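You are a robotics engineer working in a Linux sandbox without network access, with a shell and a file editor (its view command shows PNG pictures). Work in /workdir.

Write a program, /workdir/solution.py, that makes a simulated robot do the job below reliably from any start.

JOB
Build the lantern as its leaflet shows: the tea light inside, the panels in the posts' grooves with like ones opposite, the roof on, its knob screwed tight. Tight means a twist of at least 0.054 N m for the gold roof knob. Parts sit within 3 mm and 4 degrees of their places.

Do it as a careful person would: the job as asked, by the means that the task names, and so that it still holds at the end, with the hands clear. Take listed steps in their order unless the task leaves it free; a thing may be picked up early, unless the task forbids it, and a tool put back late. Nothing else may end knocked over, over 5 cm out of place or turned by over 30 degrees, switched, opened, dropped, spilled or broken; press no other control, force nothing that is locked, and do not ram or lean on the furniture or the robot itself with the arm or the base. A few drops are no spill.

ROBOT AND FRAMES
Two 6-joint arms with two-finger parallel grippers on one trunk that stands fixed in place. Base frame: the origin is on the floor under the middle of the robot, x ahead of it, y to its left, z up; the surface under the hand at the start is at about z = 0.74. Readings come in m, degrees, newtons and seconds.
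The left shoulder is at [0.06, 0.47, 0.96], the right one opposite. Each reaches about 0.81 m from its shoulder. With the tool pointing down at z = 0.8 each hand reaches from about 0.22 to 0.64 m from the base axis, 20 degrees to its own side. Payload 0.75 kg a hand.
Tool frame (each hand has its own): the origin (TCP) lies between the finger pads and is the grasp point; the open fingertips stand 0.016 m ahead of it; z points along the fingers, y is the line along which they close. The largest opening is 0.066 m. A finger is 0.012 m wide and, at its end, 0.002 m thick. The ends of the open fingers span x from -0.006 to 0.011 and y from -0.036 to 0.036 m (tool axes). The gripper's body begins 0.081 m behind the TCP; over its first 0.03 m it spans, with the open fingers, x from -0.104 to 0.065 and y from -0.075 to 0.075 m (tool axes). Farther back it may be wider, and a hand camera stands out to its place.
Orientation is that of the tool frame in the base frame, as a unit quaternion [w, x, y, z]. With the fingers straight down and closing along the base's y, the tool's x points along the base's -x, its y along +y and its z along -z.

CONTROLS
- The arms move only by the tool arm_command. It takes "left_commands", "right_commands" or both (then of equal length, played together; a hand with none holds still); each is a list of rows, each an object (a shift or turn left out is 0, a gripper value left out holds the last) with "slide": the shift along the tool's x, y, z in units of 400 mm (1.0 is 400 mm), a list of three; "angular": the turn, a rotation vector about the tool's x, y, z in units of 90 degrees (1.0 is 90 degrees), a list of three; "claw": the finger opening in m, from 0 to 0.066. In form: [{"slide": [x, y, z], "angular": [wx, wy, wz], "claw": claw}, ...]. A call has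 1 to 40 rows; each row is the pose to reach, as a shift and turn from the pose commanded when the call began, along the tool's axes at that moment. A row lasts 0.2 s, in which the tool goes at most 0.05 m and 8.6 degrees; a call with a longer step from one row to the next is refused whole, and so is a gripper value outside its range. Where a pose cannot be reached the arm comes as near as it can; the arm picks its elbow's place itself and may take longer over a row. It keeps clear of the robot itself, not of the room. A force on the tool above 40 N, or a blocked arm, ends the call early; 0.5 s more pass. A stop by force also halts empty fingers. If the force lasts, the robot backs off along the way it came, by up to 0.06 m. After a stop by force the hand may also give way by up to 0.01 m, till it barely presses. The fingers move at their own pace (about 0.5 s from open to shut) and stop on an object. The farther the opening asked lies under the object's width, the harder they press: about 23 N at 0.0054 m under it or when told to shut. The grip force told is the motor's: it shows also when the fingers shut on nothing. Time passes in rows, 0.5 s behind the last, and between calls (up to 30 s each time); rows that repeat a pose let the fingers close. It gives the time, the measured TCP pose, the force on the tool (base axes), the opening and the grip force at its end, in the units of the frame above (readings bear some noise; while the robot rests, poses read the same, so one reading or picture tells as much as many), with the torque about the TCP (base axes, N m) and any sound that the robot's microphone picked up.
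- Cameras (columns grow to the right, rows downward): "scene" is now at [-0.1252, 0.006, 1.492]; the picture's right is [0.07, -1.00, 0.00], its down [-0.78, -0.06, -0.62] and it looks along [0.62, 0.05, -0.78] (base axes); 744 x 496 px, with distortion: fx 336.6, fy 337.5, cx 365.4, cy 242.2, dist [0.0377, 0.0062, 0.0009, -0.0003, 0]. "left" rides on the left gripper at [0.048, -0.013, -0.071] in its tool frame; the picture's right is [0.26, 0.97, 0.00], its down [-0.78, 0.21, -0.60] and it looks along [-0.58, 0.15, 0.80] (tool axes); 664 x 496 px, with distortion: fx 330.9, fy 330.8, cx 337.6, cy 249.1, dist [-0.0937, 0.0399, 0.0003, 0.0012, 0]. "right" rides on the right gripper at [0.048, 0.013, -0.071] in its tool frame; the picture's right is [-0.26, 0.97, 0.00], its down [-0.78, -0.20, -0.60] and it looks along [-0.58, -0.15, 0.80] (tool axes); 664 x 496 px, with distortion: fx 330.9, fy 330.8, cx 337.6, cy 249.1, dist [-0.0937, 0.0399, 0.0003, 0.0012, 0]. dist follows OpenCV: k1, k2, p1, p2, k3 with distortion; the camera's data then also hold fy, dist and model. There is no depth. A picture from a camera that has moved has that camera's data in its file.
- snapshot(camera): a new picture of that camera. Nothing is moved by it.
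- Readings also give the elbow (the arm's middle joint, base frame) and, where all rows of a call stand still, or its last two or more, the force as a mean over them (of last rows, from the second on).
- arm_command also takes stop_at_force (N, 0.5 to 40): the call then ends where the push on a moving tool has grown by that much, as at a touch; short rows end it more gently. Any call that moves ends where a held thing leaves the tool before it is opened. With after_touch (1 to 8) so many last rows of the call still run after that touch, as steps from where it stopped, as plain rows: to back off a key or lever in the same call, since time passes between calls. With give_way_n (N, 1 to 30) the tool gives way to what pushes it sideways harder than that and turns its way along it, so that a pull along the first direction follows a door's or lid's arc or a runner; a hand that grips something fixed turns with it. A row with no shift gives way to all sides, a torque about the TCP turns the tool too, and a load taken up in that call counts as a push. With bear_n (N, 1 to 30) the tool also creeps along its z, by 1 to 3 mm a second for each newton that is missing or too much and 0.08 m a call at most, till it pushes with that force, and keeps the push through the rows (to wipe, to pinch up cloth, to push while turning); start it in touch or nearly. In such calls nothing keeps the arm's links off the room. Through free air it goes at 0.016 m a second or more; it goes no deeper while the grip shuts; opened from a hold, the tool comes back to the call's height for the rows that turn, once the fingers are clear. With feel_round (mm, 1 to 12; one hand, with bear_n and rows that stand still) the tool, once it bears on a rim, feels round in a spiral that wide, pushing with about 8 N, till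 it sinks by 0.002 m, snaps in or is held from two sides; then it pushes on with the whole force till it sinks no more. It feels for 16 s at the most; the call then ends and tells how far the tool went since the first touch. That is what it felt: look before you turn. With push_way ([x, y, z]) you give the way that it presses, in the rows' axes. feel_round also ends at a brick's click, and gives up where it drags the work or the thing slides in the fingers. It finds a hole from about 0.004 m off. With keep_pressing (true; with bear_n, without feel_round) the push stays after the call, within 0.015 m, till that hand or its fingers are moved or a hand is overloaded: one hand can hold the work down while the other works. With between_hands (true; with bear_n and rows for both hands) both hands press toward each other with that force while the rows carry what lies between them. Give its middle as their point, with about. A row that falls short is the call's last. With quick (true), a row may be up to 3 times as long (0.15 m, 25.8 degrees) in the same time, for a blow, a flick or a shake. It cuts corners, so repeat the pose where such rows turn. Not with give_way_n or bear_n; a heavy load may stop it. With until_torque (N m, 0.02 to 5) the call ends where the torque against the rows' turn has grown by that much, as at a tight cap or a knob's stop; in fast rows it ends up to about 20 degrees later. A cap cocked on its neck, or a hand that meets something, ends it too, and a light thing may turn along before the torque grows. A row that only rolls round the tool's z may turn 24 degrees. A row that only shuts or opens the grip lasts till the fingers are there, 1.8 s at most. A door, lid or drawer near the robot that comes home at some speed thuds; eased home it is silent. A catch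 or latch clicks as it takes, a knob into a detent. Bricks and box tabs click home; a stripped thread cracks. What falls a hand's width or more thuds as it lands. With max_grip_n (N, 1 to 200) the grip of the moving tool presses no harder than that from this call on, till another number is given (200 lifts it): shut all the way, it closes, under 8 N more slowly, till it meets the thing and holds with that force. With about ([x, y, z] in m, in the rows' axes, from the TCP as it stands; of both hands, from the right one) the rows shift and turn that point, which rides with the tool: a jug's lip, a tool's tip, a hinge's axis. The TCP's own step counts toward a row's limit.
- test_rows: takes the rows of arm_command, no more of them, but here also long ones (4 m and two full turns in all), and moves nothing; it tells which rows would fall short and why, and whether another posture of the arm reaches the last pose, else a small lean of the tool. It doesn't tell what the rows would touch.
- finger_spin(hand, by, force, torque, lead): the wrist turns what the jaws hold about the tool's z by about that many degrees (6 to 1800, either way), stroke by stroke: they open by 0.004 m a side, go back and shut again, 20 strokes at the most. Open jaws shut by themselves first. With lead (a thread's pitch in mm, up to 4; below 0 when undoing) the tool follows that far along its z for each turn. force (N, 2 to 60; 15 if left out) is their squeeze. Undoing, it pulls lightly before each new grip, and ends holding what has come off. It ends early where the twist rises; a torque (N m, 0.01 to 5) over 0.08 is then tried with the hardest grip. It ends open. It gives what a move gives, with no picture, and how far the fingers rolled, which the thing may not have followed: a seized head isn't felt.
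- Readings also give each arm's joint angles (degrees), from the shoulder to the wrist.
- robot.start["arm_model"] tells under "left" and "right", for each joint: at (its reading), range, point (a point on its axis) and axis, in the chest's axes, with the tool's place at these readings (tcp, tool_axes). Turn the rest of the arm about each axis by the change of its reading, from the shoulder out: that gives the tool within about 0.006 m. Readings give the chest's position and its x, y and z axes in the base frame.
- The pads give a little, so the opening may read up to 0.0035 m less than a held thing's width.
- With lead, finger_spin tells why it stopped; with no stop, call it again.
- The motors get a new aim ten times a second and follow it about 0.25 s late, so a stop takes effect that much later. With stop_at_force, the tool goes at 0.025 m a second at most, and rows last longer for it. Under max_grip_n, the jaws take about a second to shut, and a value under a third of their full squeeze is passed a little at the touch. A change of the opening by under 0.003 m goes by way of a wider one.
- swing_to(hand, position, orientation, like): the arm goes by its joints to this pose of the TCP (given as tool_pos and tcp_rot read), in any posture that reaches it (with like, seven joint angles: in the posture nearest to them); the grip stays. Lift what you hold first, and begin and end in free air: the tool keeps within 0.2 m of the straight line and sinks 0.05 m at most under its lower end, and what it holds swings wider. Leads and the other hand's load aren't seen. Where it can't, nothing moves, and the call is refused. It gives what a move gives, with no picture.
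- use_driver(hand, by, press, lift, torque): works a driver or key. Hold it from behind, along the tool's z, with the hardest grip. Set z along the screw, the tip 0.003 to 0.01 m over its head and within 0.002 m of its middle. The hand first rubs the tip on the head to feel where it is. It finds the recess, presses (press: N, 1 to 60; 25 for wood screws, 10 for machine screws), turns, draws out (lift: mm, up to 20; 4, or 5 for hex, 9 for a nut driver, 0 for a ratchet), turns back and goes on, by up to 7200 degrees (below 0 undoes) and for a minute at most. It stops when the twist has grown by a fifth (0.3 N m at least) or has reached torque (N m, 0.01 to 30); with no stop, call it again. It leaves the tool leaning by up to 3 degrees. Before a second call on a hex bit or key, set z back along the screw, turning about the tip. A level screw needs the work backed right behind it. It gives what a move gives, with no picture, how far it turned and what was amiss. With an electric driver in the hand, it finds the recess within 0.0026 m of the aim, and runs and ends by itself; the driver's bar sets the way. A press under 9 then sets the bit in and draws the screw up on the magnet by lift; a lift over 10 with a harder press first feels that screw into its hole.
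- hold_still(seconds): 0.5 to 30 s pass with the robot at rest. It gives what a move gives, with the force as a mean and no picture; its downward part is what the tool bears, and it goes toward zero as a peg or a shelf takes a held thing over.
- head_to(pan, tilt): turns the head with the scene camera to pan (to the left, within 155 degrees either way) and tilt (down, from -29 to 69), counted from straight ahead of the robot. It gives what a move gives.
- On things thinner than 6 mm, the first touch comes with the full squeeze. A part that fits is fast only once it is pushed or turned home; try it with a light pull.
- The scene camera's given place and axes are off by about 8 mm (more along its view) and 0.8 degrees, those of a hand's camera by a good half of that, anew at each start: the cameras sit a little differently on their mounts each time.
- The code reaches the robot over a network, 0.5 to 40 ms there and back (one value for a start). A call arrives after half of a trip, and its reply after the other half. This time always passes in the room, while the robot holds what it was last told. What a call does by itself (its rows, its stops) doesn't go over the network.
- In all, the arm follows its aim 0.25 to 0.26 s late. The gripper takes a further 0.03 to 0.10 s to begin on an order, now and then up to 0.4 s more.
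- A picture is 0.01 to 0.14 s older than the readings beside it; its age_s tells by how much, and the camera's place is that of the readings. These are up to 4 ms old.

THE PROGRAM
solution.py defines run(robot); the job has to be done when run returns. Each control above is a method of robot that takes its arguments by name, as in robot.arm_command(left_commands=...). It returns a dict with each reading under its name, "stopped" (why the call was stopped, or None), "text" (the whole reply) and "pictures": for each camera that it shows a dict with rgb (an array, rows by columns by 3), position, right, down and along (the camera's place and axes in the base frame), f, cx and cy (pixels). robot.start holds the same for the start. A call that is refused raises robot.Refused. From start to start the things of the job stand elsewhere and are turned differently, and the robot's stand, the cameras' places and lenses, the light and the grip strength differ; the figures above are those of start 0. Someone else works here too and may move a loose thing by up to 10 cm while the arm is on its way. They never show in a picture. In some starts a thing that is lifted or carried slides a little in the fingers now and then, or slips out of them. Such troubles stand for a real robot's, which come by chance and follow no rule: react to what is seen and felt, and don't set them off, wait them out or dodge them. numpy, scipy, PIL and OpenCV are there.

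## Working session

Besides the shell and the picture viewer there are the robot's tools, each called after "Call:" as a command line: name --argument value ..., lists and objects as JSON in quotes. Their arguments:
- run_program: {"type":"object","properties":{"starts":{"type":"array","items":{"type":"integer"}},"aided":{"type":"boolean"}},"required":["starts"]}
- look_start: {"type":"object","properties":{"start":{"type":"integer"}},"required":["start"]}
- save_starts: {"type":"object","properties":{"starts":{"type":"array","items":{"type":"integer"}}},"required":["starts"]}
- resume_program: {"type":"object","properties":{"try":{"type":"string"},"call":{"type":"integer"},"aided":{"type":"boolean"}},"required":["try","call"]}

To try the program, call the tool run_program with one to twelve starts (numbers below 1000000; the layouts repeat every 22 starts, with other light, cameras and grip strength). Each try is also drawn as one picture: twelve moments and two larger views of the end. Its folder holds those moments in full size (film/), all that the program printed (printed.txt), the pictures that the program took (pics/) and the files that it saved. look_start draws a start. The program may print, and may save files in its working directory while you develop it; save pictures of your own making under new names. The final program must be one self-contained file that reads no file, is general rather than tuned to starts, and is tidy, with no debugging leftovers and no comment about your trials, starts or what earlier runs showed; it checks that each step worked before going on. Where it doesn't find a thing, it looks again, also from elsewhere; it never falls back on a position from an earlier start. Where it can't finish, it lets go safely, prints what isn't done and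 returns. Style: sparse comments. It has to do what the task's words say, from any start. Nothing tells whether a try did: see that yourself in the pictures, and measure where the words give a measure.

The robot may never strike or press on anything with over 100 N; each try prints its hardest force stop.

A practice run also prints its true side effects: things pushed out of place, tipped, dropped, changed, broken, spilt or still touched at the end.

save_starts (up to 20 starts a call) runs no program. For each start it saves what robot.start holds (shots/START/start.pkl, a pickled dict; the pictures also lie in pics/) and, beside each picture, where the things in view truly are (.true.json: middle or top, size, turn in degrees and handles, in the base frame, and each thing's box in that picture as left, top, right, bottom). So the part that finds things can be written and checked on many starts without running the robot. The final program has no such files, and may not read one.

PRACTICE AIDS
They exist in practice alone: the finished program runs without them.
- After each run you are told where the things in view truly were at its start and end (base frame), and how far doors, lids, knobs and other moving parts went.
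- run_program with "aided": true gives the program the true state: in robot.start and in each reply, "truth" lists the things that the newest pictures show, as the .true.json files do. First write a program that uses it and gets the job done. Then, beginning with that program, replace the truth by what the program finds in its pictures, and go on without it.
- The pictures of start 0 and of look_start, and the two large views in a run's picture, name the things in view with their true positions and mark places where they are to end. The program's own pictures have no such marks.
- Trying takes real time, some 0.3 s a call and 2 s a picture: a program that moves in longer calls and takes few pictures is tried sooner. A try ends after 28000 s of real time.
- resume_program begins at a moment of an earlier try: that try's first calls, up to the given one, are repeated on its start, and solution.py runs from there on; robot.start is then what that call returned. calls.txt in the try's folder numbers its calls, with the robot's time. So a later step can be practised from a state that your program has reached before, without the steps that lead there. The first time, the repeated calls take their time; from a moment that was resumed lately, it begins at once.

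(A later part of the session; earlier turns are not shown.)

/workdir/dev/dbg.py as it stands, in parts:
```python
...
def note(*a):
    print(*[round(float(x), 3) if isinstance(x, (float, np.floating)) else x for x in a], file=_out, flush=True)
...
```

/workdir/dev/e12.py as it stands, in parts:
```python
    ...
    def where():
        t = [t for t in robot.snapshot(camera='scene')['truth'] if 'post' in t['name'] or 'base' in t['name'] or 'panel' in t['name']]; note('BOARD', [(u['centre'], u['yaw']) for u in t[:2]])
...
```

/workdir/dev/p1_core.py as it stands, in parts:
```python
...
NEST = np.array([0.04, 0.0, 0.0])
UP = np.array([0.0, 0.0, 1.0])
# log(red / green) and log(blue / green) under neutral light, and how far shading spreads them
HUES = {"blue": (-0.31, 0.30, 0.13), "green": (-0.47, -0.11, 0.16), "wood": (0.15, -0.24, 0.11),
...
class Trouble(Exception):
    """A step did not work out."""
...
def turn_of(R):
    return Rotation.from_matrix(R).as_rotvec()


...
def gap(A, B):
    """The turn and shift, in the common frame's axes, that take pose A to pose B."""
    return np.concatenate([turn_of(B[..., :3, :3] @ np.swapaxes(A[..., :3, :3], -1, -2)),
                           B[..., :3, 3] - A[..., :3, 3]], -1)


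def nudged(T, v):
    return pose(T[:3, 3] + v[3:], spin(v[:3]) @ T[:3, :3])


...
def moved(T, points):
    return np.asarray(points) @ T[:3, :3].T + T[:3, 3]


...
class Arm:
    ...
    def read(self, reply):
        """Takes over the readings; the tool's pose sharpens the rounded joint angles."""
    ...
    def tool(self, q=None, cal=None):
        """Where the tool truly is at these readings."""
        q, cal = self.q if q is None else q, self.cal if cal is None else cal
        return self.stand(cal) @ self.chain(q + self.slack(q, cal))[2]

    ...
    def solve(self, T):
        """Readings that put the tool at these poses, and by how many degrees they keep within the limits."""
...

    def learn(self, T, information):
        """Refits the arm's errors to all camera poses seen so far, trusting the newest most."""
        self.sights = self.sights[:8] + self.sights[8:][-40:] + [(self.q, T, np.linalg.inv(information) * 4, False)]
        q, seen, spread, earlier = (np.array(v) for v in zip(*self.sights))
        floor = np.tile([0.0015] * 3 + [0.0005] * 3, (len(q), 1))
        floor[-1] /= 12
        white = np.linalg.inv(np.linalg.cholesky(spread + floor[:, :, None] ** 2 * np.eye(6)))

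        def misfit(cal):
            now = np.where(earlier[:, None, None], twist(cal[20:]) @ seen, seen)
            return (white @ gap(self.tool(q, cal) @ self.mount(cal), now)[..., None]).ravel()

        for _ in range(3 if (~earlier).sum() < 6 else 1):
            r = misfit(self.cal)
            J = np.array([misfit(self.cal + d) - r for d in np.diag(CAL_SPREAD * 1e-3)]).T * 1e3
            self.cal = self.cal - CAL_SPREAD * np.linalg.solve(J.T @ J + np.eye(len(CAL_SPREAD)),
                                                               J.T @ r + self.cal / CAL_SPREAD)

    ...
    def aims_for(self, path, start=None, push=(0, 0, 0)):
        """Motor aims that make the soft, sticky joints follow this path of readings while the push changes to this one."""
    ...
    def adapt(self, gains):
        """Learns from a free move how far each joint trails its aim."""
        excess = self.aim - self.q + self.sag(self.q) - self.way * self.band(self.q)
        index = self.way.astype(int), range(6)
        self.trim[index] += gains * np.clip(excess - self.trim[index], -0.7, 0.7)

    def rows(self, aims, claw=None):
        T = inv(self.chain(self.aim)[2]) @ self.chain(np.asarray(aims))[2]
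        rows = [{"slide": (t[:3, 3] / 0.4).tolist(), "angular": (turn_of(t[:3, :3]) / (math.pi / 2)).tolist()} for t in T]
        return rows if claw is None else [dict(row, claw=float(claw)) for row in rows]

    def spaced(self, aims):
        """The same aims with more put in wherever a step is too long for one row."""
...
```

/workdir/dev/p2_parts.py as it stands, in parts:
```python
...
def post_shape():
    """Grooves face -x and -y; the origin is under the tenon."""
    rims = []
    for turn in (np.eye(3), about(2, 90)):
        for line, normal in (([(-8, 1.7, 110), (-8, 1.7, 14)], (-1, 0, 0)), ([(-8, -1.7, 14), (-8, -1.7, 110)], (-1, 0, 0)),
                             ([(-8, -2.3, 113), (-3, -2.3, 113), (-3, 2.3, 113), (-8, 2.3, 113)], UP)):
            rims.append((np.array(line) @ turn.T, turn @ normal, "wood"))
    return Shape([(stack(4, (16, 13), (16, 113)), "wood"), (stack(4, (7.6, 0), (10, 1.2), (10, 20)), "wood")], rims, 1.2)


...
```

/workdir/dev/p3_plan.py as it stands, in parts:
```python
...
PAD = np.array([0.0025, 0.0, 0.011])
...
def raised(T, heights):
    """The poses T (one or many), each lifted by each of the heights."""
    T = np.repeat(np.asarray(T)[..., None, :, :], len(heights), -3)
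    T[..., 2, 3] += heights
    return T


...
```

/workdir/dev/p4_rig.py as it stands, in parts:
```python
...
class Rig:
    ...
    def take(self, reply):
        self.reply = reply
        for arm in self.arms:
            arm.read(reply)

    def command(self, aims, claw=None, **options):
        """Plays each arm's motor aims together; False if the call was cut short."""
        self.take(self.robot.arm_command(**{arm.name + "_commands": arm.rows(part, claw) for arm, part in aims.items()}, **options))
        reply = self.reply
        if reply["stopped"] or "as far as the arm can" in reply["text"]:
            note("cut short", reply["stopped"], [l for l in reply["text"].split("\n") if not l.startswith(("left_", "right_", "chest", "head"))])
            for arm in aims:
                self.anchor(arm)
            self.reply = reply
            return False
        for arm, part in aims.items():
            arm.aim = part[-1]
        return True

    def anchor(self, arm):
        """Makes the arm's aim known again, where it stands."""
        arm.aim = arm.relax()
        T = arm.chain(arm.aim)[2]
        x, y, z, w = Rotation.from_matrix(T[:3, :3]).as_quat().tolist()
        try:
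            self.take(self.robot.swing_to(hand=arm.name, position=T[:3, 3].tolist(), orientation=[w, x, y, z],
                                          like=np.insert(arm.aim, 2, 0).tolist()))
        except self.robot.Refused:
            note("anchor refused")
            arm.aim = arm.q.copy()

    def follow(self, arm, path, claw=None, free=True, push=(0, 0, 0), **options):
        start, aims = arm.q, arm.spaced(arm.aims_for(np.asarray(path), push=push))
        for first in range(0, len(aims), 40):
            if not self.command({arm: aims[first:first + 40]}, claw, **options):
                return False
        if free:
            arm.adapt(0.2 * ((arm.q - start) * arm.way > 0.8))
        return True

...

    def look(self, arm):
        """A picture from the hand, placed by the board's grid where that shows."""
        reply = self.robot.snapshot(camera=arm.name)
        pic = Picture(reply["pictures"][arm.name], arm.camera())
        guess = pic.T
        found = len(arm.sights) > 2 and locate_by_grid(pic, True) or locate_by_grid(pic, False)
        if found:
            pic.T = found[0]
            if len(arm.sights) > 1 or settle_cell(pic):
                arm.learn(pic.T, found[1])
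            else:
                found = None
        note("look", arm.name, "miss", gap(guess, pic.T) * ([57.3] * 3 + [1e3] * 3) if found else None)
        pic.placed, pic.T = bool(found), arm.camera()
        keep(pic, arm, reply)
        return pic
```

View /tmp/m.png

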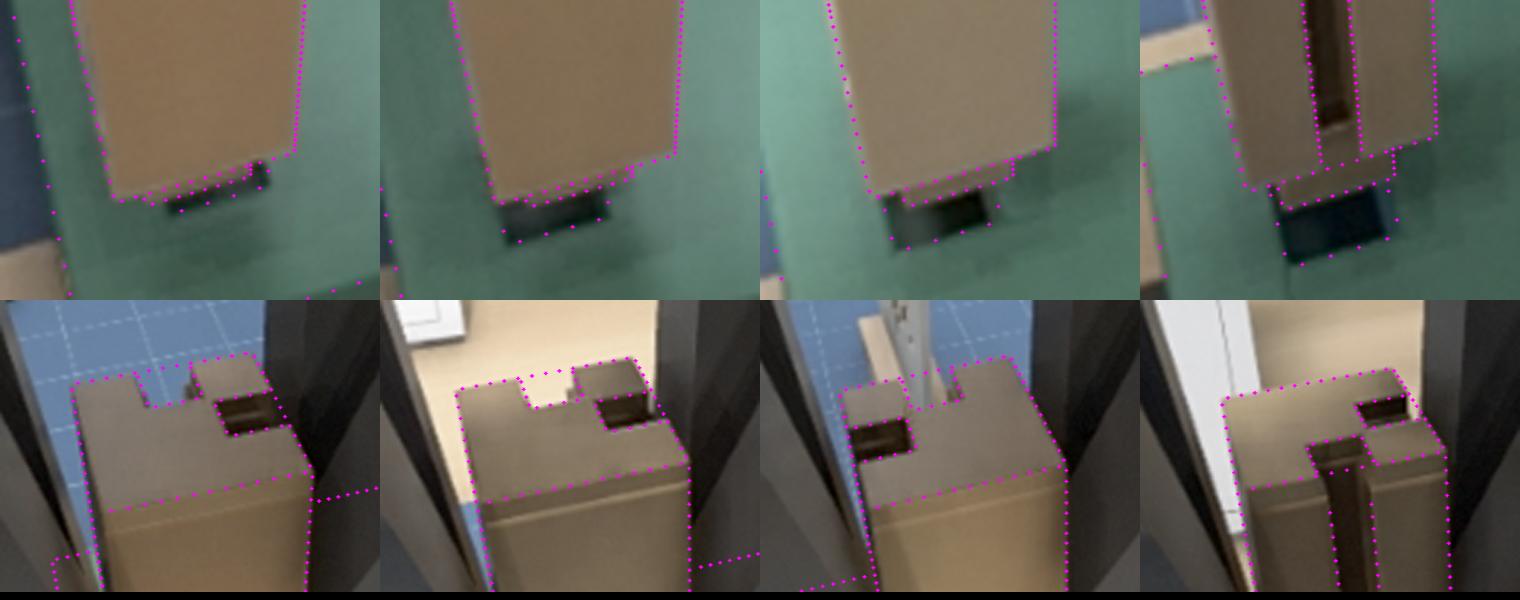

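```bash
cd /workdir/dev; python3 - <<'EOF'
s=open('p1_core.py').read()
s=s.replace('''    def learn(self, T, information):''','''    def reach(self, point, target):
        """Readings that bring a point of the tool to a nearby target with the wrist left as it is."""
        near = self.tool(self.q + np.vstack([np.zeros(6), 0.2 * np.eye(6)[:3]])) @ np.r_[point, 1]
        return self.q + np.r_[0.2 * np.linalg.solve((near[1:] - near[0])[:, :3].T, target - near[0, :3]), 0, 0, 0]

    def learn(self, T, information):''')
s=s.replace('''        rows = [{"slide": (t[:3, 3] / 0.4).tolist(), "angular": (turn_of(t[:3, :3]) / (math.pi / 2)).tolist()} for t in T]
''','''        rows = [{"slide": (t[:3, 3] / 0.4).round(8).tolist(), "angular": (turn_of(t[:3, :3]) / (math.pi / 2)).round(8).tolist()}
                for t in T]
''')
s=s.replace("UP = np.array([0.0, 0.0, 1.0])\n","UP, LEVEL = np.array([0.0, 0.0, 1.0]), np.eye(3)[:2]\n")
open('p1_core.py','w').write(s)

s=open('p2_parts.py').read()
s=s.replace("([(-8, 1.7, 110), (-8, 1.7, 14)], (-1, 0, 0)), ([(-8, -1.7, 14), (-8, -1.7, 110)], (-1, 0, 0))","([(-8, 1.7, 110), (-8, 1.7, 22)], (-1, 0, 0)), ([(-8, -1.7, 22), (-8, -1.7, 110)], (-1, 0, 0))")
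open('p2_parts.py','w').write(s)

s=open('p4_rig.py').read()
a=s.index("    def command(self"); b=s.index("    def anchor(self")
s=s[:a]+'''    def command(self, aims, claw=None, **options):
        """Plays each arm's motor aims together."""
        rows = {arm.name + "_commands": arm.rows(part, claw) for arm, part in aims.items()}
        self.take(self.robot.arm_command(**rows, **options))
        stopped = self.reply["stopped"]
        hear(self.reply)
        if stopped or "as far as the arm can" in self.reply["text"]:
            for arm in aims:
                self.anchor(arm)
            raise Trouble("a move ended early: " + str(stopped or "out of reach"))
        for arm, part in aims.items():
            arm.aim = part[-1]

'''+s[b:]
a=s.index("    def follow(self"); b=s.index("    def look(self")
s=s[:a]+'''    def follow(self, arm, path, claw=None, free=True, push=(0, 0, 0)):
        start, aims = arm.q, arm.spaced(arm.aims_for(np.asarray(path), push=push))
        for first in range(0, len(aims), 40):
            self.command({arm: aims[first:first + 40]}, claw)
        if free:
            arm.adapt(0.2 * ((arm.q - start) * arm.way > 0.8))

    def glide(self, arm, T, step=0.012, **options):
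        """Moves the tool straight to T."""
        start = arm.tool()
        d = gap(start, T)
        n = max(1, math.ceil(max(np.linalg.norm(d[3:]), 0.15 * np.linalg.norm(d[:3])) / step))
        path, room = arm.solve(np.array([nudged(start, d * k / n) for k in range(1, n + 1)]))
        if room[-1] < -4 or np.abs(path[-1] - arm.q).max() > 120:
            raise Trouble("a pose is out of reach")
        self.follow(arm, path, **options)

    def hover(self, arm, T, point, tolerance, tries=5):
        """Lowers the tool to T, again from above until the joints' friction is learnt and a point of the tool arrives true."""
        target, (goal, top), busy = moved(T, point), arm.solve(raised(T, (0, 0.01)))[0], np.ones(6)
        for k in range(tries):
            top = goal - np.where(top > goal + 0.02, -1, 1) * np.maximum(np.abs(goal - top), 0.45) * busy
            self.follow(arm, [top], free=False)
            self.follow(arm, np.linspace(top, goal, 4)[1:], free=False)
            arm.adapt(0.8 / (k + 1) ** 0.6)
            miss = target - moved(arm.tool(), point)
            note("  hover", busy[0], miss * 1e3, arm.force.round())
            if np.linalg.norm(tolerance @ miss) < 1 and abs(miss[2]) < 0.0015:
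                break
            goal, top = arm.reach(point, target), arm.reach(point, target + 0.008 * UP)
            busy = np.array([abs(goal[0] - arm.q[0]) > 0.04, 1, 1, 0, 0, 0])
            goal = np.where(busy, goal, arm.q)

    def dip(self, arm, depth, point=PAD):
        """Moves a point of the tool a little way straight down, with as few joints as it takes."""
        goal = arm.reach(point, moved(arm.tool(), point) - depth * UP)
        self.follow(arm, np.linspace(arm.q, goal, 4)[1:], free=False)

    def roll(self, arm, angle, step=23.5):
        """Turns the last joint alone, to this reading."""
        n = max(1, math.ceil(abs(angle - arm.aim[5]) / step))
        self.command({arm: np.linspace(arm.aim, np.r_[arm.aim[:5], angle], n + 1)[1:]})

    def grip(self, arm, width, force=200):
        self.command({arm: [arm.aim]}, width, max_grip_n=force)

'''+s[b:]
open('p4_rig.py','w').write(s)

s=open('dbg.py').read()
s=s.replace("_B = []\n",'''_B = []
def hear(reply):
    extra = [l for l in reply["text"].split("\\n") if l and not l.startswith(("left_", "right_", "chest", "head", "time_s"))]
    if extra and extra != _truth.get('extra'): note("  HEAR", reply['time_s'], reply["stopped"], extra)
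    _truth['extra'] = extra
''')
open('dbg.py','w').write(s)
EOF
grep -h "cut short" ../runs/0*/out.txt | head -5 | cut -c1-400; sed -n 1,400p p6_build.py | grep -n "def " 
```

```text
cut short stopped in row 4 (right hand): the force on the tool passed its limit at 40 N (the readings are from after the stop); the commanded pose is now the measured one ['time_s: 79.6', "left joints allow a turn about the tool's z of: [140.0, -210.0]", "right joints allow a turn about the tool's z of: [200.0, -140.0]", 'stops so far: 1, the hardest at 40 N', 'stopped in row 4 (right hand): the f
cut short stopped in row 4 (right hand): the force on the tool passed its limit at 40 N (the readings are from after the stop); the commanded pose is now the measured one ['time_s: 82.2', "left joints allow a turn about the tool's z of: [140.0, -200.0]", "right joints allow a turn about the tool's z of: [200.0, -140.0]", 'stops so far: 2, the hardest at 40 N', 'stopped in row 4 (right hand): the f
cut short stopped in row 4 (left hand): the force on the tool passed its limit at 40 N (the readings are from after the stop); the commanded pose is now the measured one ['time_s: 83.0', "left joints allow a turn about the tool's z of: [170.0, -180.0]", "right joints allow a turn about the tool's z of: [220.0, -130.0]", 'stops so far: 1, the hardest at 40 N', 'stopped in row 4 (left hand): the for
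cut short stopped in row 4 (right hand): the force on the tool passed its limit at 40 N (the readings are from after the stop); the commanded pose is now the measured one ['time_s: 127.4', "right joints allow a turn about the tool's z of: [230.0, -110.0]", 'stops so far: 2, the hardest at 40 N', 'stopped in row 4 (right hand): the force on the tool passed its limit at 40 N (the readings are from a
cut short stopped in row 1 (right hand): the force on the tool passed its limit at 45 N (the readings are from after the stop); the commanded pose is now the measured one ['time_s: 98.8', "left joints allow a turn about the tool's z of: [70.0, -280.0]", "right joints allow a turn about the tool's z of: [310.0, -30.0]", 'stops so far: 1, the hardest at 45 N', 'stopped in row 1 (right hand): the for
12:    def __init__(self, robot):
21:    def things(self, *without):
26:    def obstacles(self, arm, *without):
31:    def travel(self, arm, q, claw=None):
37:    def park(self, arm):
42:    def view(self, arm, point, distances=(0.27, 0.32), side=None):
46:    def overview(self):
56:    def survey(self):
77:    def identify(self, part, kinds, spread):
86:    def settle(self, part, fit):
90:    def find(self, part):
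97:    def move_in(self):
102:    def move_back(self):
105:    def slide_board(self, target):
127:    def plan_hold(self, arm, M, things):
144:    def drag_board(self, M):
162:    def pick(self, arm, part, goals, rise, options=None, care=1.0):
194:    def let_go(self, arm, opening):
202:    def carry(self, arm, T, step=0.005, **options):
207:    def track(self, arm):
225:    def carried(self, arm):
228:    def refit(self, arm, shape, T, spread, pic, *without):
234:    def insert(self, arm, T, mouth, locate, tolerance):
236:        def above(height):
249:    def sink(self, arm, T, mouth, locate):
251:        def off(height):
275:    def check(self, arm, part, T, spread, slack=0.002):
285:    def fit_part(self, part, goals, mouth, spread, slack=0.002):
290:        def on_base(pic):
294:        def in_grooves(pic):
309:    def put_light(self):
312:    def put_post(self, post):
317:    def put_panel(self, panel):
323:    def put_roof(self):
326:    def vacant(self, goals):
```

```bash
cd /workdir/dev; wc -l *.py *.sh; cat p1_core.py
```

```text
    24 a1.py
    31 a2.py
    33 a3.py
    11 a4.py
    64 dbg.py
    26 dims.py
    22 e1.py
    14 e10.py
    13 e11.py
    28 e12.py
    16 e13.py
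    40 e2.py
    19 e3.py
    23 e4.py
    36 e5.py
    24 e6.py
    67 e7.py
    51 e8.py
    69 e9.py
    33 ex.py
    94 exlib.py
     1 fake.py
    28 k0.py
    58 ld.py
    13 m1.py
    18 mont.py
   460 p1_core.py
   241 p2_parts.py
   204 p3_plan.py
   104 p4_rig.py
   113 p5_find.py
   328 p6_build.py
    16 pl.py
    16 sh.py
     9 t.py
    22 t_find.py
    26 t_plan.py
    27 v0.py
    60 v1.py
    43 v2.py
    19 x1.py
     2 mk.sh
     4 o.sh
     6 rs.sh
  2556 total
"""Builds the lantern kit. Poses are 4x4 matrices in the frame of the project board's top face."""
import itertools
import math

import cv2
import numpy as np
from scipy.spatial import ConvexHull, cKDTree
from scipy.spatial.transform import Rotation

TABLE_HEIGHT = 0.74
BOARD = np.array([0.33, 0.72, 0.012])
GRID = 0.0254
BASE_SIDE, BASE_TOP = 0.116, 0.018
NEST = np.array([0.04, 0.0, 0.0])
UP, LEVEL = np.array([0.0, 0.0, 1.0]), np.eye(3)[:2]
# log(red / green) and log(blue / green) under neutral light, and how far shading spreads them
HUES = {"blue": (-0.31, 0.30, 0.13), "green": (-0.47, -0.11, 0.16), "wood": (0.15, -0.24, 0.11),
        "gold": (0.16, -0.53, 0.15), "white": (0.0, -0.03, 0.08), "red": (0.8, -0.05, 0.3)}


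class Trouble(Exception):
    """A step did not work out."""


class OutOfReach(Trouble):
    """No grip of this arm serves."""


# ---------------------------------------------------------------- geometry

def pose(p=(0, 0, 0), R=None):
    T = np.eye(4)
    T[:3, 3] = p
    if R is not None:
        T[:3, :3] = R
    return T


def spin(v):
    return Rotation.from_rotvec(v).as_matrix()


def turn_of(R):
    return Rotation.from_matrix(R).as_rotvec()


def about(axis, degrees):
    """Rotation matrices about a coordinate axis, for one angle or an array of them."""
    a = np.radians(degrees)
    R = np.zeros(np.shape(a) + (3, 3))
    i, j = (axis + 1) % 3, (axis + 2) % 3
    R[..., axis, axis] = 1
    R[..., i, i] = R[..., j, j] = np.cos(a)
    R[..., j, i] = np.sin(a)
    R[..., i, j] = -np.sin(a)
    return R


def inv(T):
    return np.linalg.inv(T)


def twist(v):
    return pose(v[3:], spin(v[:3]))


def gap(A, B):
    """The turn and shift, in the common frame's axes, that take pose A to pose B."""
    return np.concatenate([turn_of(B[..., :3, :3] @ np.swapaxes(A[..., :3, :3], -1, -2)),
                           B[..., :3, 3] - A[..., :3, 3]], -1)


def nudged(T, v):
    return pose(T[:3, 3] + v[3:], spin(v[:3]) @ T[:3, :3])


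def shifted(T, d):
    return pose(T[:3, 3] + d, T[:3, :3])


def moved(T, points):
    return np.asarray(points) @ T[:3, :3].T + T[:3, 3]


def unit(v):
    return v / np.maximum(np.linalg.norm(v, axis=-1, keepdims=True), 1e-12)


def upright(p, yaw=0.0):
    return pose(p, about(2, yaw))


def yaw_of(T):
    return math.degrees(math.atan2(T[1, 0] - T[0, 1], T[0, 0] + T[1, 1]))


def tilt_of(T):
    return math.degrees(math.acos(np.clip(T[2, 2], -1, 1)))


def wrap(a, period=360.0):
    return (a + period / 2) % period - period / 2


def hand_axes(yaw, lean=0.0, roll=0.0):
    """Fingers down, camera on the side opposite to yaw; lean swings them toward yaw, roll sideways."""
    return about(2, yaw) @ about(0, roll) @ about(1, 180.0 - lean)


# ---------------------------------------------------------------- cameras

class Picture:
    def __init__(self, data, T=None):
        self.rgb = np.ascontiguousarray(data["rgb"][..., :3])
        self.K = np.array([[data["f"], 0, data["cx"]], [0, data.get("fy", data["f"]), data["cy"]], [0, 0, 1.0]])
        self.dist = np.array(data.get("dist", np.zeros(5)), float)
        u, _, vt = np.linalg.svd(np.array([data["right"], data["down"], data["along"]], float).T)
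        self.told = pose(data["position"], u @ vt)
        self.T = self.told if T is None else T
        self.soft = cv2.GaussianBlur(self.rgb.astype(np.float32), (0, 0), 0.7)
        r, g, b = np.moveaxis(np.log(self.soft + 6), -1, 0)
        self.hue = np.dstack([r - g, b - g])
        board = (b - r > 0.2) & (b - g > 0.06) & (g > 3.9)
        if board.sum() > 1500:
            self.hue += np.float32(HUES["blue"][:2]) - np.median(self.hue[board], 0)
        dark = (self.soft.max(2) < 74) & (np.abs(self.hue).max(2) < 0.17)
        dark = cv2.morphologyEx(dark.astype(np.uint8), cv2.MORPH_OPEN, np.ones((5, 5), np.uint8))
        self.robot = cv2.dilate(dark, np.ones((5, 5), np.uint8)) > 0

    def project(self, points):
        X = (np.asarray(points) - self.T[:3, 3]) @ self.T[:3, :3]
        x, y = np.moveaxis(X[..., :2] / np.maximum(X[..., 2:], 1e-4), -1, 0)
        k1, k2, p1, p2 = self.dist[:4]
        r2 = np.minimum(x * x + y * y, 4.0)
        k = 1 + k1 * r2 + k2 * r2 * r2
        return np.stack([self.K[0, 0] * (x * k + 2 * p1 * x * y + p2 * (r2 + 2 * x * x)) + self.K[0, 2],
                         self.K[1, 1] * (y * k + 2 * p2 * x * y + p1 * (r2 + 2 * y * y)) + self.K[1, 2]], -1)

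    def rays(self, uv):
        """Directions in the camera's own axes."""
        uv = np.asarray(uv, float).reshape(-1, 1, 2)
        n = cv2.undistortPointsIter(uv, self.K, self.dist, None, None, (3, 12, 1e-7)).reshape(-1, 2)
        return np.c_[n, np.ones(len(n))]

    def on_level(self, uv, z):
        d = self.rays(uv) @ self.T[:3, :3].T
        return self.T[:3, 3] + d * ((z - self.T[2, 3]) / np.minimum(d[:, 2:], -1e-3))

    def inside(self, uv, margin=0):
        h, w = self.rgb.shape[:2]
        return (uv[..., 0] >= margin) & (uv[..., 0] <= w - 1 - margin) & \
               (uv[..., 1] >= margin) & (uv[..., 1] <= h - 1 - margin)

    def blue(self):
        r, b = np.moveaxis(self.hue, -1, 0)
        return (b - r > 0.3) & (b > 0.13) & (self.soft[..., 2] > 30)

    def green(self):
        r, b = np.moveaxis(self.hue, -1, 0)
        return (r < -0.24) & (b < -0.03) & (self.soft[..., 1] > 22)


def likeness(hue, like):
    """How nearly these hues are of the given kind, from 0 to 1."""
    like = np.asarray(like)
    return 1 / (1 + (((hue - like[..., :2]) ** 2).sum(-1) / like[..., 2] ** 2 / 2) ** 2)


def sample(image, uv):
    uv = uv.astype(np.float32)
    return cv2.remap(image, uv[..., 0], uv[..., 1], cv2.INTER_LINEAR, borderMode=cv2.BORDER_REPLICATE)


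def pixels(mask, step=1):
    v, u = np.nonzero(mask[::step, ::step])
    return np.c_[u, v] * float(step)


def grid_marks(pic):
    """Points on the board's printed lines, with the lines' normals in the picture."""
    m = cv2.morphologyEx(pic.blue().astype(np.uint8), cv2.MORPH_CLOSE, np.ones((5, 5), np.uint8))
    m = cv2.erode(m, np.ones((7, 7), np.uint8), borderValue=0) > 0
    g = cv2.GaussianBlur(np.log(pic.rgb[..., :2].astype(np.float32).sum(2) + 10), (0, 0), 1.2)
    gy, gx = np.gradient(g)
    gxy, gxx = np.gradient(gx)
    gyy = np.gradient(gy, axis=0)
    jxx, jyy, jxy = (cv2.GaussianBlur(v * m, (0, 0), 3.0) for v in (gx * gx, gy * gy, gx * gy))
    angle = 0.5 * np.arctan2(2 * jxy[m], (jxx - jyy)[m])
    straight = np.hypot(2 * jxy[m], (jxx - jyy)[m]) > 0.55 * (jxx + jyy)[m]
    n = np.c_[np.cos(angle), np.sin(angle)]
    bend = gxx[m] * n[:, 0] ** 2 + 2 * gxy[m] * n[:, 0] * n[:, 1] + gyy[m] * n[:, 1] ** 2
    off = n * (-(gx[m] * n[:, 0] + gy[m] * n[:, 1]) / np.minimum(bend, -1e-6))[:, None]
    ok = straight & (bend < -0.007) & (np.abs(off).max(1, initial=0) < 0.55)
    return (pixels(m) + off)[ok], n[ok]


def locate_by_grid(pic, sure):
    """The camera's pose from the board's grid, in the cell nearest to pic.T, and its information matrix."""
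    uv, n = grid_marks(pic)
    if len(uv) < 150:
        return None
    ray, beside = pic.rays(uv), pic.rays(uv + n)
    plane = unit(np.cross(ray, pic.rays(uv + n[:, ::-1] * [-1, 1])))
    R, t = pic.T[:3, :3], pic.T[:3, 3]
    keep = unit(ray @ R.T)[:, 2] < -0.25
    ray, beside, plane = ray[keep], beside[keep], plane[keep]
    for scale in (0.12, 0.08, 0.05, 0.03, 0.02, 0.02, None)[6 if sure else 0:]:
        M = plane @ R.T
        along = np.abs(M[:, :2]).argmin(1)
        r = M[np.arange(len(M)), along]
        if scale:
            J = np.cross(M, np.eye(3)[along])
            Jw = J.T / (1 + (r / scale) ** 2) ** 2
            R = spin(-np.linalg.solve(Jw @ J + 0.05 * np.eye(3), Jw @ r)) @ R
    keep = np.abs(r) < 0.1
    ray, beside, k = ray[keep], beside[keep], 1 - along[keep]
    if len(k) < 120:
        return None
    i = np.arange(len(k))

    def level(rays):
        d = rays @ R.T
        return d[:, :2] / -d[:, 2:]

    far = np.linalg.norm(level(ray) - 0.6 * np.median(level(ray), 0), axis=1)
    rank = far.argsort().argsort() / len(far)
    heights = t[2] + np.arange(-1, 1.01, 0.025) * (0.008 if sure else 0.04)
    waves = np.exp(2j * np.pi / GRID * np.outer(heights, level(ray)[i, k]) - (far / np.quantile(far, 0.45)) ** 2)
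    waves = np.c_[waves[:, k == 0].sum(1), waves[:, k == 1].sum(1)]
    best = np.abs(waves).sum(1).argmax()
    t = np.r_[-np.angle(waves[best]) / 2 / np.pi * GRID, heights[best]]
    for share, scale in ((.25, 4), (.25, 2), (.4, 2), (.6, 2), (.8, 1.5), (1, 1.5), (1, 1), (1, .6), (1, .5), (1, .5)):
        d, u = ray @ R.T, level(ray)[i, k]
        per_metre = 1 / (t[2] * np.abs(level(beside)[i, k] - u))
        r = wrap(t[k] + t[2] * u, GRID) * per_metre
        slope = np.c_[np.eye(2)[k], u]
        J = np.c_[np.cross(d, slope) * (t[2] / -d[:, 2:]), slope] * per_metre[:, None]
        Jw = J.T * (rank <= share) / (1 + (r / scale) ** 2) ** 2
        step = -np.linalg.solve(Jw @ J + np.diag([1e3] * 3 + [1e4] * 3), Jw @ r)
        R, t = spin(step[:3]) @ R, t + step[3:]
    good = np.abs(r) < 1
    if good.mean() < 0.8 or min((good & (k == 0)).sum(), (good & (k == 1)).sum()) < 30:
        return None
    t[:2] = pic.T[:2, 3] + wrap(t[:2] - pic.T[:2, 3], GRID)
    return pose(t, R), Jw @ J


def settle_cell(pic):
    """Shifts pic.T by whole grid cells until the board's outline and the green base lie where they belong."""
    blue, green = pic.on_level(pixels(pic.blue(), 3), 0)[:, :2], pixels(pic.green(), 3)
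    if len(green) < 100:
        return False
    green = pic.on_level(green, BASE_TOP)[:, :2]
    cells = np.array(list(itertools.product(range(-2, 3), repeat=2))) * GRID

    def on_base(xy):
        return (np.abs(xy - NEST[:2]).max(1) < BASE_SIDE / 2).sum()

    scores = np.array([on_base(green + c) - on_base(blue + c)
                       - (np.abs(blue + c) > BOARD[:2] / 2 + 0.003).any(1).sum() for c in cells])
    pic.T = shifted(pic.T, np.r_[cells[scores.argmax()], 0])
    return scores.max() > 100


# ---------------------------------------------------------------- arms

UPPER_ARM, FOREARM, HAND = np.array([0.05955, 0, 0.3]), 0.3, 0.19974
LIMITS = np.array([[-170, 170], [-100, 68], [10, 172], [-170, 170], [-100, 121], [-171, 171]], float)
SAG = np.array([0, 0.186, 0.073, 0.45, 0.1, 0])
COMPLIANCE = np.array([0.33, 0.19, 0.2, 0.8, 0.28, 2.0])
BAND = np.array([0.19, 0.7, 0.45, 0.25, 0.28, 0.33])
BAND_PER_LOAD = np.array([0, 0.065, 0, 0, 0, 0])
# base turn and shift, joint offsets, camera mount turn and shift, flex of shoulder and elbow, the board's last slide
CAL_SPREAD = np.r_[[0.015] * 6, 1.5, 1.0, 1.0, 3.0, 2.0, 3.0, [0.007] * 3, [0.004] * 3, 0.05, 0.15,
                   0.006, 0.006, 0.02, 0.01, 0.01, 0.0015]


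class Arm:
    def __init__(self, name, start):
        self.name = name
        self.sign = -1.0 if name == "left" else 1.0
        model, chest = start["arm_model"][name], np.array(start["chest position"])
        self.shoulder = chest + model["point"][1]
        tool = pose(chest + model["tcp"], np.array(model["tool_axes"]).T)
        mount = inv(tool) @ Picture(start["pictures"][name]).told
        self.told_mount = pose(mount[:3, 3], Rotation.from_matrix(mount[:3, :3]).as_matrix())
        self.told_stand = np.eye(4)
        self.cal = np.zeros(len(CAL_SPREAD))
        self.sights = []
        self.read(start)
        self.aim = self.relax()
        self.trim = np.zeros((3, 6))

    def chain(self, q):
        """Elbow, wrist, tool pose and joint axes as the motors tell them, in the robot's frame."""
        s = self.sign
        R0 = about(2, s * q[..., 0])
        R1 = R0 @ about(1, q[..., 1])
        R2 = R1 @ about(1, q[..., 2])
        R3 = R2 @ about(2, s * q[..., 3])
        R = R3 @ about(1, q[..., 4]) @ about(2, s * q[..., 5])
        elbow = self.shoulder + R1 @ UPPER_ARM
        wrist = elbow + R2[..., 2] * FOREARM
        T = np.zeros(q.shape[:-1] + (4, 4))
        T[..., :3, :3], T[..., :3, 3], T[..., 3, 3] = R, wrist + R[..., 2] * HAND, 1
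        return elbow, wrist, T, (s * R0[..., 2], R0[..., 1], R0[..., 1], s * R2[..., 2], R3[..., 1], s * R[..., 2])

    def loads(self, q):
        elbow, wrist, T, axes = self.chain(q)
        hand = 0.9 * 0.095 * T[..., :3, 2]
        fore = hand + (0.9 + 0.75 * 0.55) * (wrist - elbow)
        whole = fore + (0.9 + 0.75 + 0.8 * 0.68) * (elbow - self.shoulder)
        return np.stack([(a * np.cross(m, -9.81 * UP)).sum(-1)
                         for a, m in zip(axes, (whole, whole, fore, hand, hand, hand))], -1)

    def sag(self, q):
        return SAG * self.loads(q)

    def band(self, q):
        return BAND + BAND_PER_LOAD * np.abs(self.loads(q))

    def give(self, q, force):
        """How far the joints yield when the tool pushes with this force."""
        elbow, wrist, T, axes = self.chain(q)
        force = force @ self.stand()[:3, :3]
        return COMPLIANCE * np.stack([(a * np.cross(T[..., :3, 3] - p, force)).sum(-1) for a, p in
                                      zip(axes, (self.shoulder, self.shoulder, elbow, wrist, wrist, wrist))], -1)

    def read(self, reply):
        """Takes over the readings; the tool's pose sharpens the rounded joint angles."""
        told = np.array(reply[self.name + "_joint angles"], float)[[0, 1, 3, 4, 5, 6]]
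        w, x, y, z = reply[self.name + "_tcp_rot"]
        T = pose(reply[self.name + "_tool_pos"], Rotation.from_quat([x, y, z, w]).as_matrix())
        near = self.chain(told + np.vstack([np.zeros(6), 0.01 * np.eye(6)]))[2]
        weight = 1 / np.array([6e-4] * 3 + [5e-5] * 3)
        J = (gap(near[0], near[1:]) / 0.01 * weight).T
        self.q = told + np.linalg.solve(J.T @ J + np.eye(6) / 0.03 ** 2, J.T @ (gap(near[0], T) * weight))
        self.width = reply[self.name + "_gripper_width"]
        self.force = np.array(reply[self.name + "_ft_force"], float)
        self.torque = np.array(reply[self.name + "_ft_torque"], float)

    def stand(self, cal=None):
        cal = self.cal if cal is None else cal
        return self.told_stand @ pose(self.shoulder) @ twist(cal[:6]) @ pose(-self.shoulder)

    def mount(self, cal=None):
        return self.told_mount @ twist((self.cal if cal is None else cal)[12:18])

    def slack(self, q, cal):
        return cal[6:12] + np.r_[0, cal[18:20], 0, 0, 0] * (self.loads(q) - [0, 7, 3.7, 0, 0, 0])

    def tool(self, q=None, cal=None):
        """Where the tool truly is at these readings."""
        q, cal = self.q if q is None else q, self.cal if cal is None else cal
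        return self.stand(cal) @ self.chain(q + self.slack(q, cal))[2]

    def camera(self, q=None):
        return self.tool(q) @ self.mount()

    def solve(self, T):
        """Readings that put the tool at these poses, and by how many degrees they keep within the limits."""
        T = inv(self.stand()) @ T
        w = T[..., :3, 3] - T[..., :3, 2] * HAND - self.shoulder
        upper, crook = np.linalg.norm(UPPER_ARM), math.atan2(UPPER_ARM[0], UPPER_ARM[2])
        cos = ((w * w).sum(-1) - upper ** 2 - FOREARM ** 2) / (2 * upper * FOREARM)
        bend = np.arccos(np.clip(cos, -1, 0.985))
        waist = np.degrees(np.arctan2(w[..., 1], w[..., 0]))
        lift = np.degrees(np.arctan2(np.hypot(w[..., 0], w[..., 1]), w[..., 2]) - crook
                          - np.arctan2(FOREARM * np.sin(bend), upper + FOREARM * np.cos(bend)))
        elbow = np.degrees(bend + crook)
        M = np.swapaxes(about(2, waist) @ about(1, lift + elbow), -1, -2) @ T[..., :3, :3]
        q = np.stack([self.sign * waist, lift, elbow, self.sign * np.degrees(np.arctan2(M[..., 1, 2], M[..., 0, 2])),
                      np.degrees(np.arccos(np.clip(M[..., 2, 2], -1, 1))),
                      self.sign * np.degrees(np.arctan2(M[..., 2, 1], -M[..., 2, 0]))], -1)
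        q = q - self.slack(q - self.cal[6:12], self.cal)
        q[..., 5] = wrap(q[..., 5])
        room = np.minimum(q - LIMITS[:, 0], LIMITS[:, 1] - q).min(-1)
        return q, np.minimum(np.minimum(room, q[..., 4] - 12), 300 * (0.985 - cos))

    def reach(self, point, target):
        """Readings that bring a point of the tool to a nearby target with the wrist left as it is."""
        near = self.tool(self.q + np.vstack([np.zeros(6), 0.2 * np.eye(6)[:3]])) @ np.r_[point, 1]
        return self.q + np.r_[0.2 * np.linalg.solve((near[1:] - near[0])[:, :3].T, target - near[0, :3]), 0, 0, 0]

    def learn(self, T, information):
        """Refits the arm's errors to all camera poses seen so far, trusting the newest most."""
        self.sights = self.sights[:8] + self.sights[8:][-40:] + [(self.q, T, np.linalg.inv(information) * 4, False)]
        q, seen, spread, earlier = (np.array(v) for v in zip(*self.sights))
        floor = np.tile([0.0015] * 3 + [0.0005] * 3, (len(q), 1))
        floor[-1] /= 12
        white = np.linalg.inv(np.linalg.cholesky(spread + floor[:, :, None] ** 2 * np.eye(6)))

        def misfit(cal):
            now = np.where(earlier[:, None, None], twist(cal[20:]) @ seen, seen)
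            return (white @ gap(self.tool(q, cal) @ self.mount(cal), now)[..., None]).ravel()

        for _ in range(3 if (~earlier).sum() < 6 else 1):
            r = misfit(self.cal)
            J = np.array([misfit(self.cal + d) - r for d in np.diag(CAL_SPREAD * 1e-3)]).T * 1e3
            self.cal = self.cal - CAL_SPREAD * np.linalg.solve(J.T @ J + np.eye(len(CAL_SPREAD)),
                                                               J.T @ r + self.cal / CAL_SPREAD)

    def rebase(self, M):
        """Carries the calibration over to a board that has moved by M."""
        last = twist(self.cal[20:])
        self.sights = [(q, inv(M) @ (last @ T if earlier else T), spread, True) for q, T, spread, earlier in self.sights]
        self.told_stand = inv(M) @ self.told_stand
        self.cal[20:] = 0

    def aims_for(self, path, start=None, push=(0, 0, 0)):
        """Motor aims that make the soft, sticky joints follow this path of readings while the push changes to this one."""
        anchor, aims = self.q if start is None else start, []
        lead = self.aim - anchor + self.sag(anchor) - self.give(anchor, self.push)
        pushes = np.linspace(self.push, push, len(path) + 1)[1:]
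        self.push = pushes[-1]
        idle = np.abs(path - anchor).max(0) < 0.11
        path, lead = np.where(idle, anchor, path), np.where(idle, self.trim[1:].mean(0), lead)
        self.way = self.way * ~idle
        for q, sag, band in zip(path, self.sag(path), self.band(path)):
            going = np.abs(q - anchor) > 0.04
            way = np.where(going, np.sign(q - anchor), self.way)
            usual = way * band + self.trim[way.astype(int), range(6)]
            keeps = (way == self.way) & (np.abs(lead - usual) < 0.35 * band)
            lead = np.where(going & ~keeps, usual, lead)
            anchor, self.way = np.where(going, q, anchor), way
            aims.append(q - sag + lead)
        return np.array(aims) + self.give(path, pushes)

    def relax(self):
        """The aim at which the arm stays where it is and pushes on nothing."""
        self.way, self.push = np.zeros(6), np.zeros(3)
        return self.q - self.sag(self.q)

    def adapt(self, gains):
        """Learns from a free move how far each joint trails its aim."""
        excess = self.aim - self.q + self.sag(self.q) - self.way * self.band(self.q)
        index = self.way.astype(int), range(6)
        self.trim[index] += gains * np.clip(excess - self.trim[index], -0.7, 0.7)

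    def rows(self, aims, claw=None):
        T = inv(self.chain(self.aim)[2]) @ self.chain(np.asarray(aims))[2]
        rows = [{"slide": (t[:3, 3] / 0.4).round(8).tolist(), "angular": (turn_of(t[:3, :3]) / (math.pi / 2)).round(8).tolist()}
                for t in T]
        return rows if claw is None else [dict(row, claw=float(claw)) for row in rows]

    def spaced(self, aims):
        """The same aims with more put in wherever a step is too long for one row."""
        out, last = [], self.aim
        for aim in aims:
            n = 1
            while True:
                part = last + np.outer(np.arange(n + 1) / n, aim - last)
                T = self.chain(part)[2]
                step = gap(T[:-1], T[1:])
                if np.linalg.norm(step[:, 3:], axis=1).max() < 0.048 and np.linalg.norm(step[:, :3], axis=1).max() < 0.145:
                    break
                n += 1
            out.extend(part[1:])
            last = aim
        return np.array(out)
```

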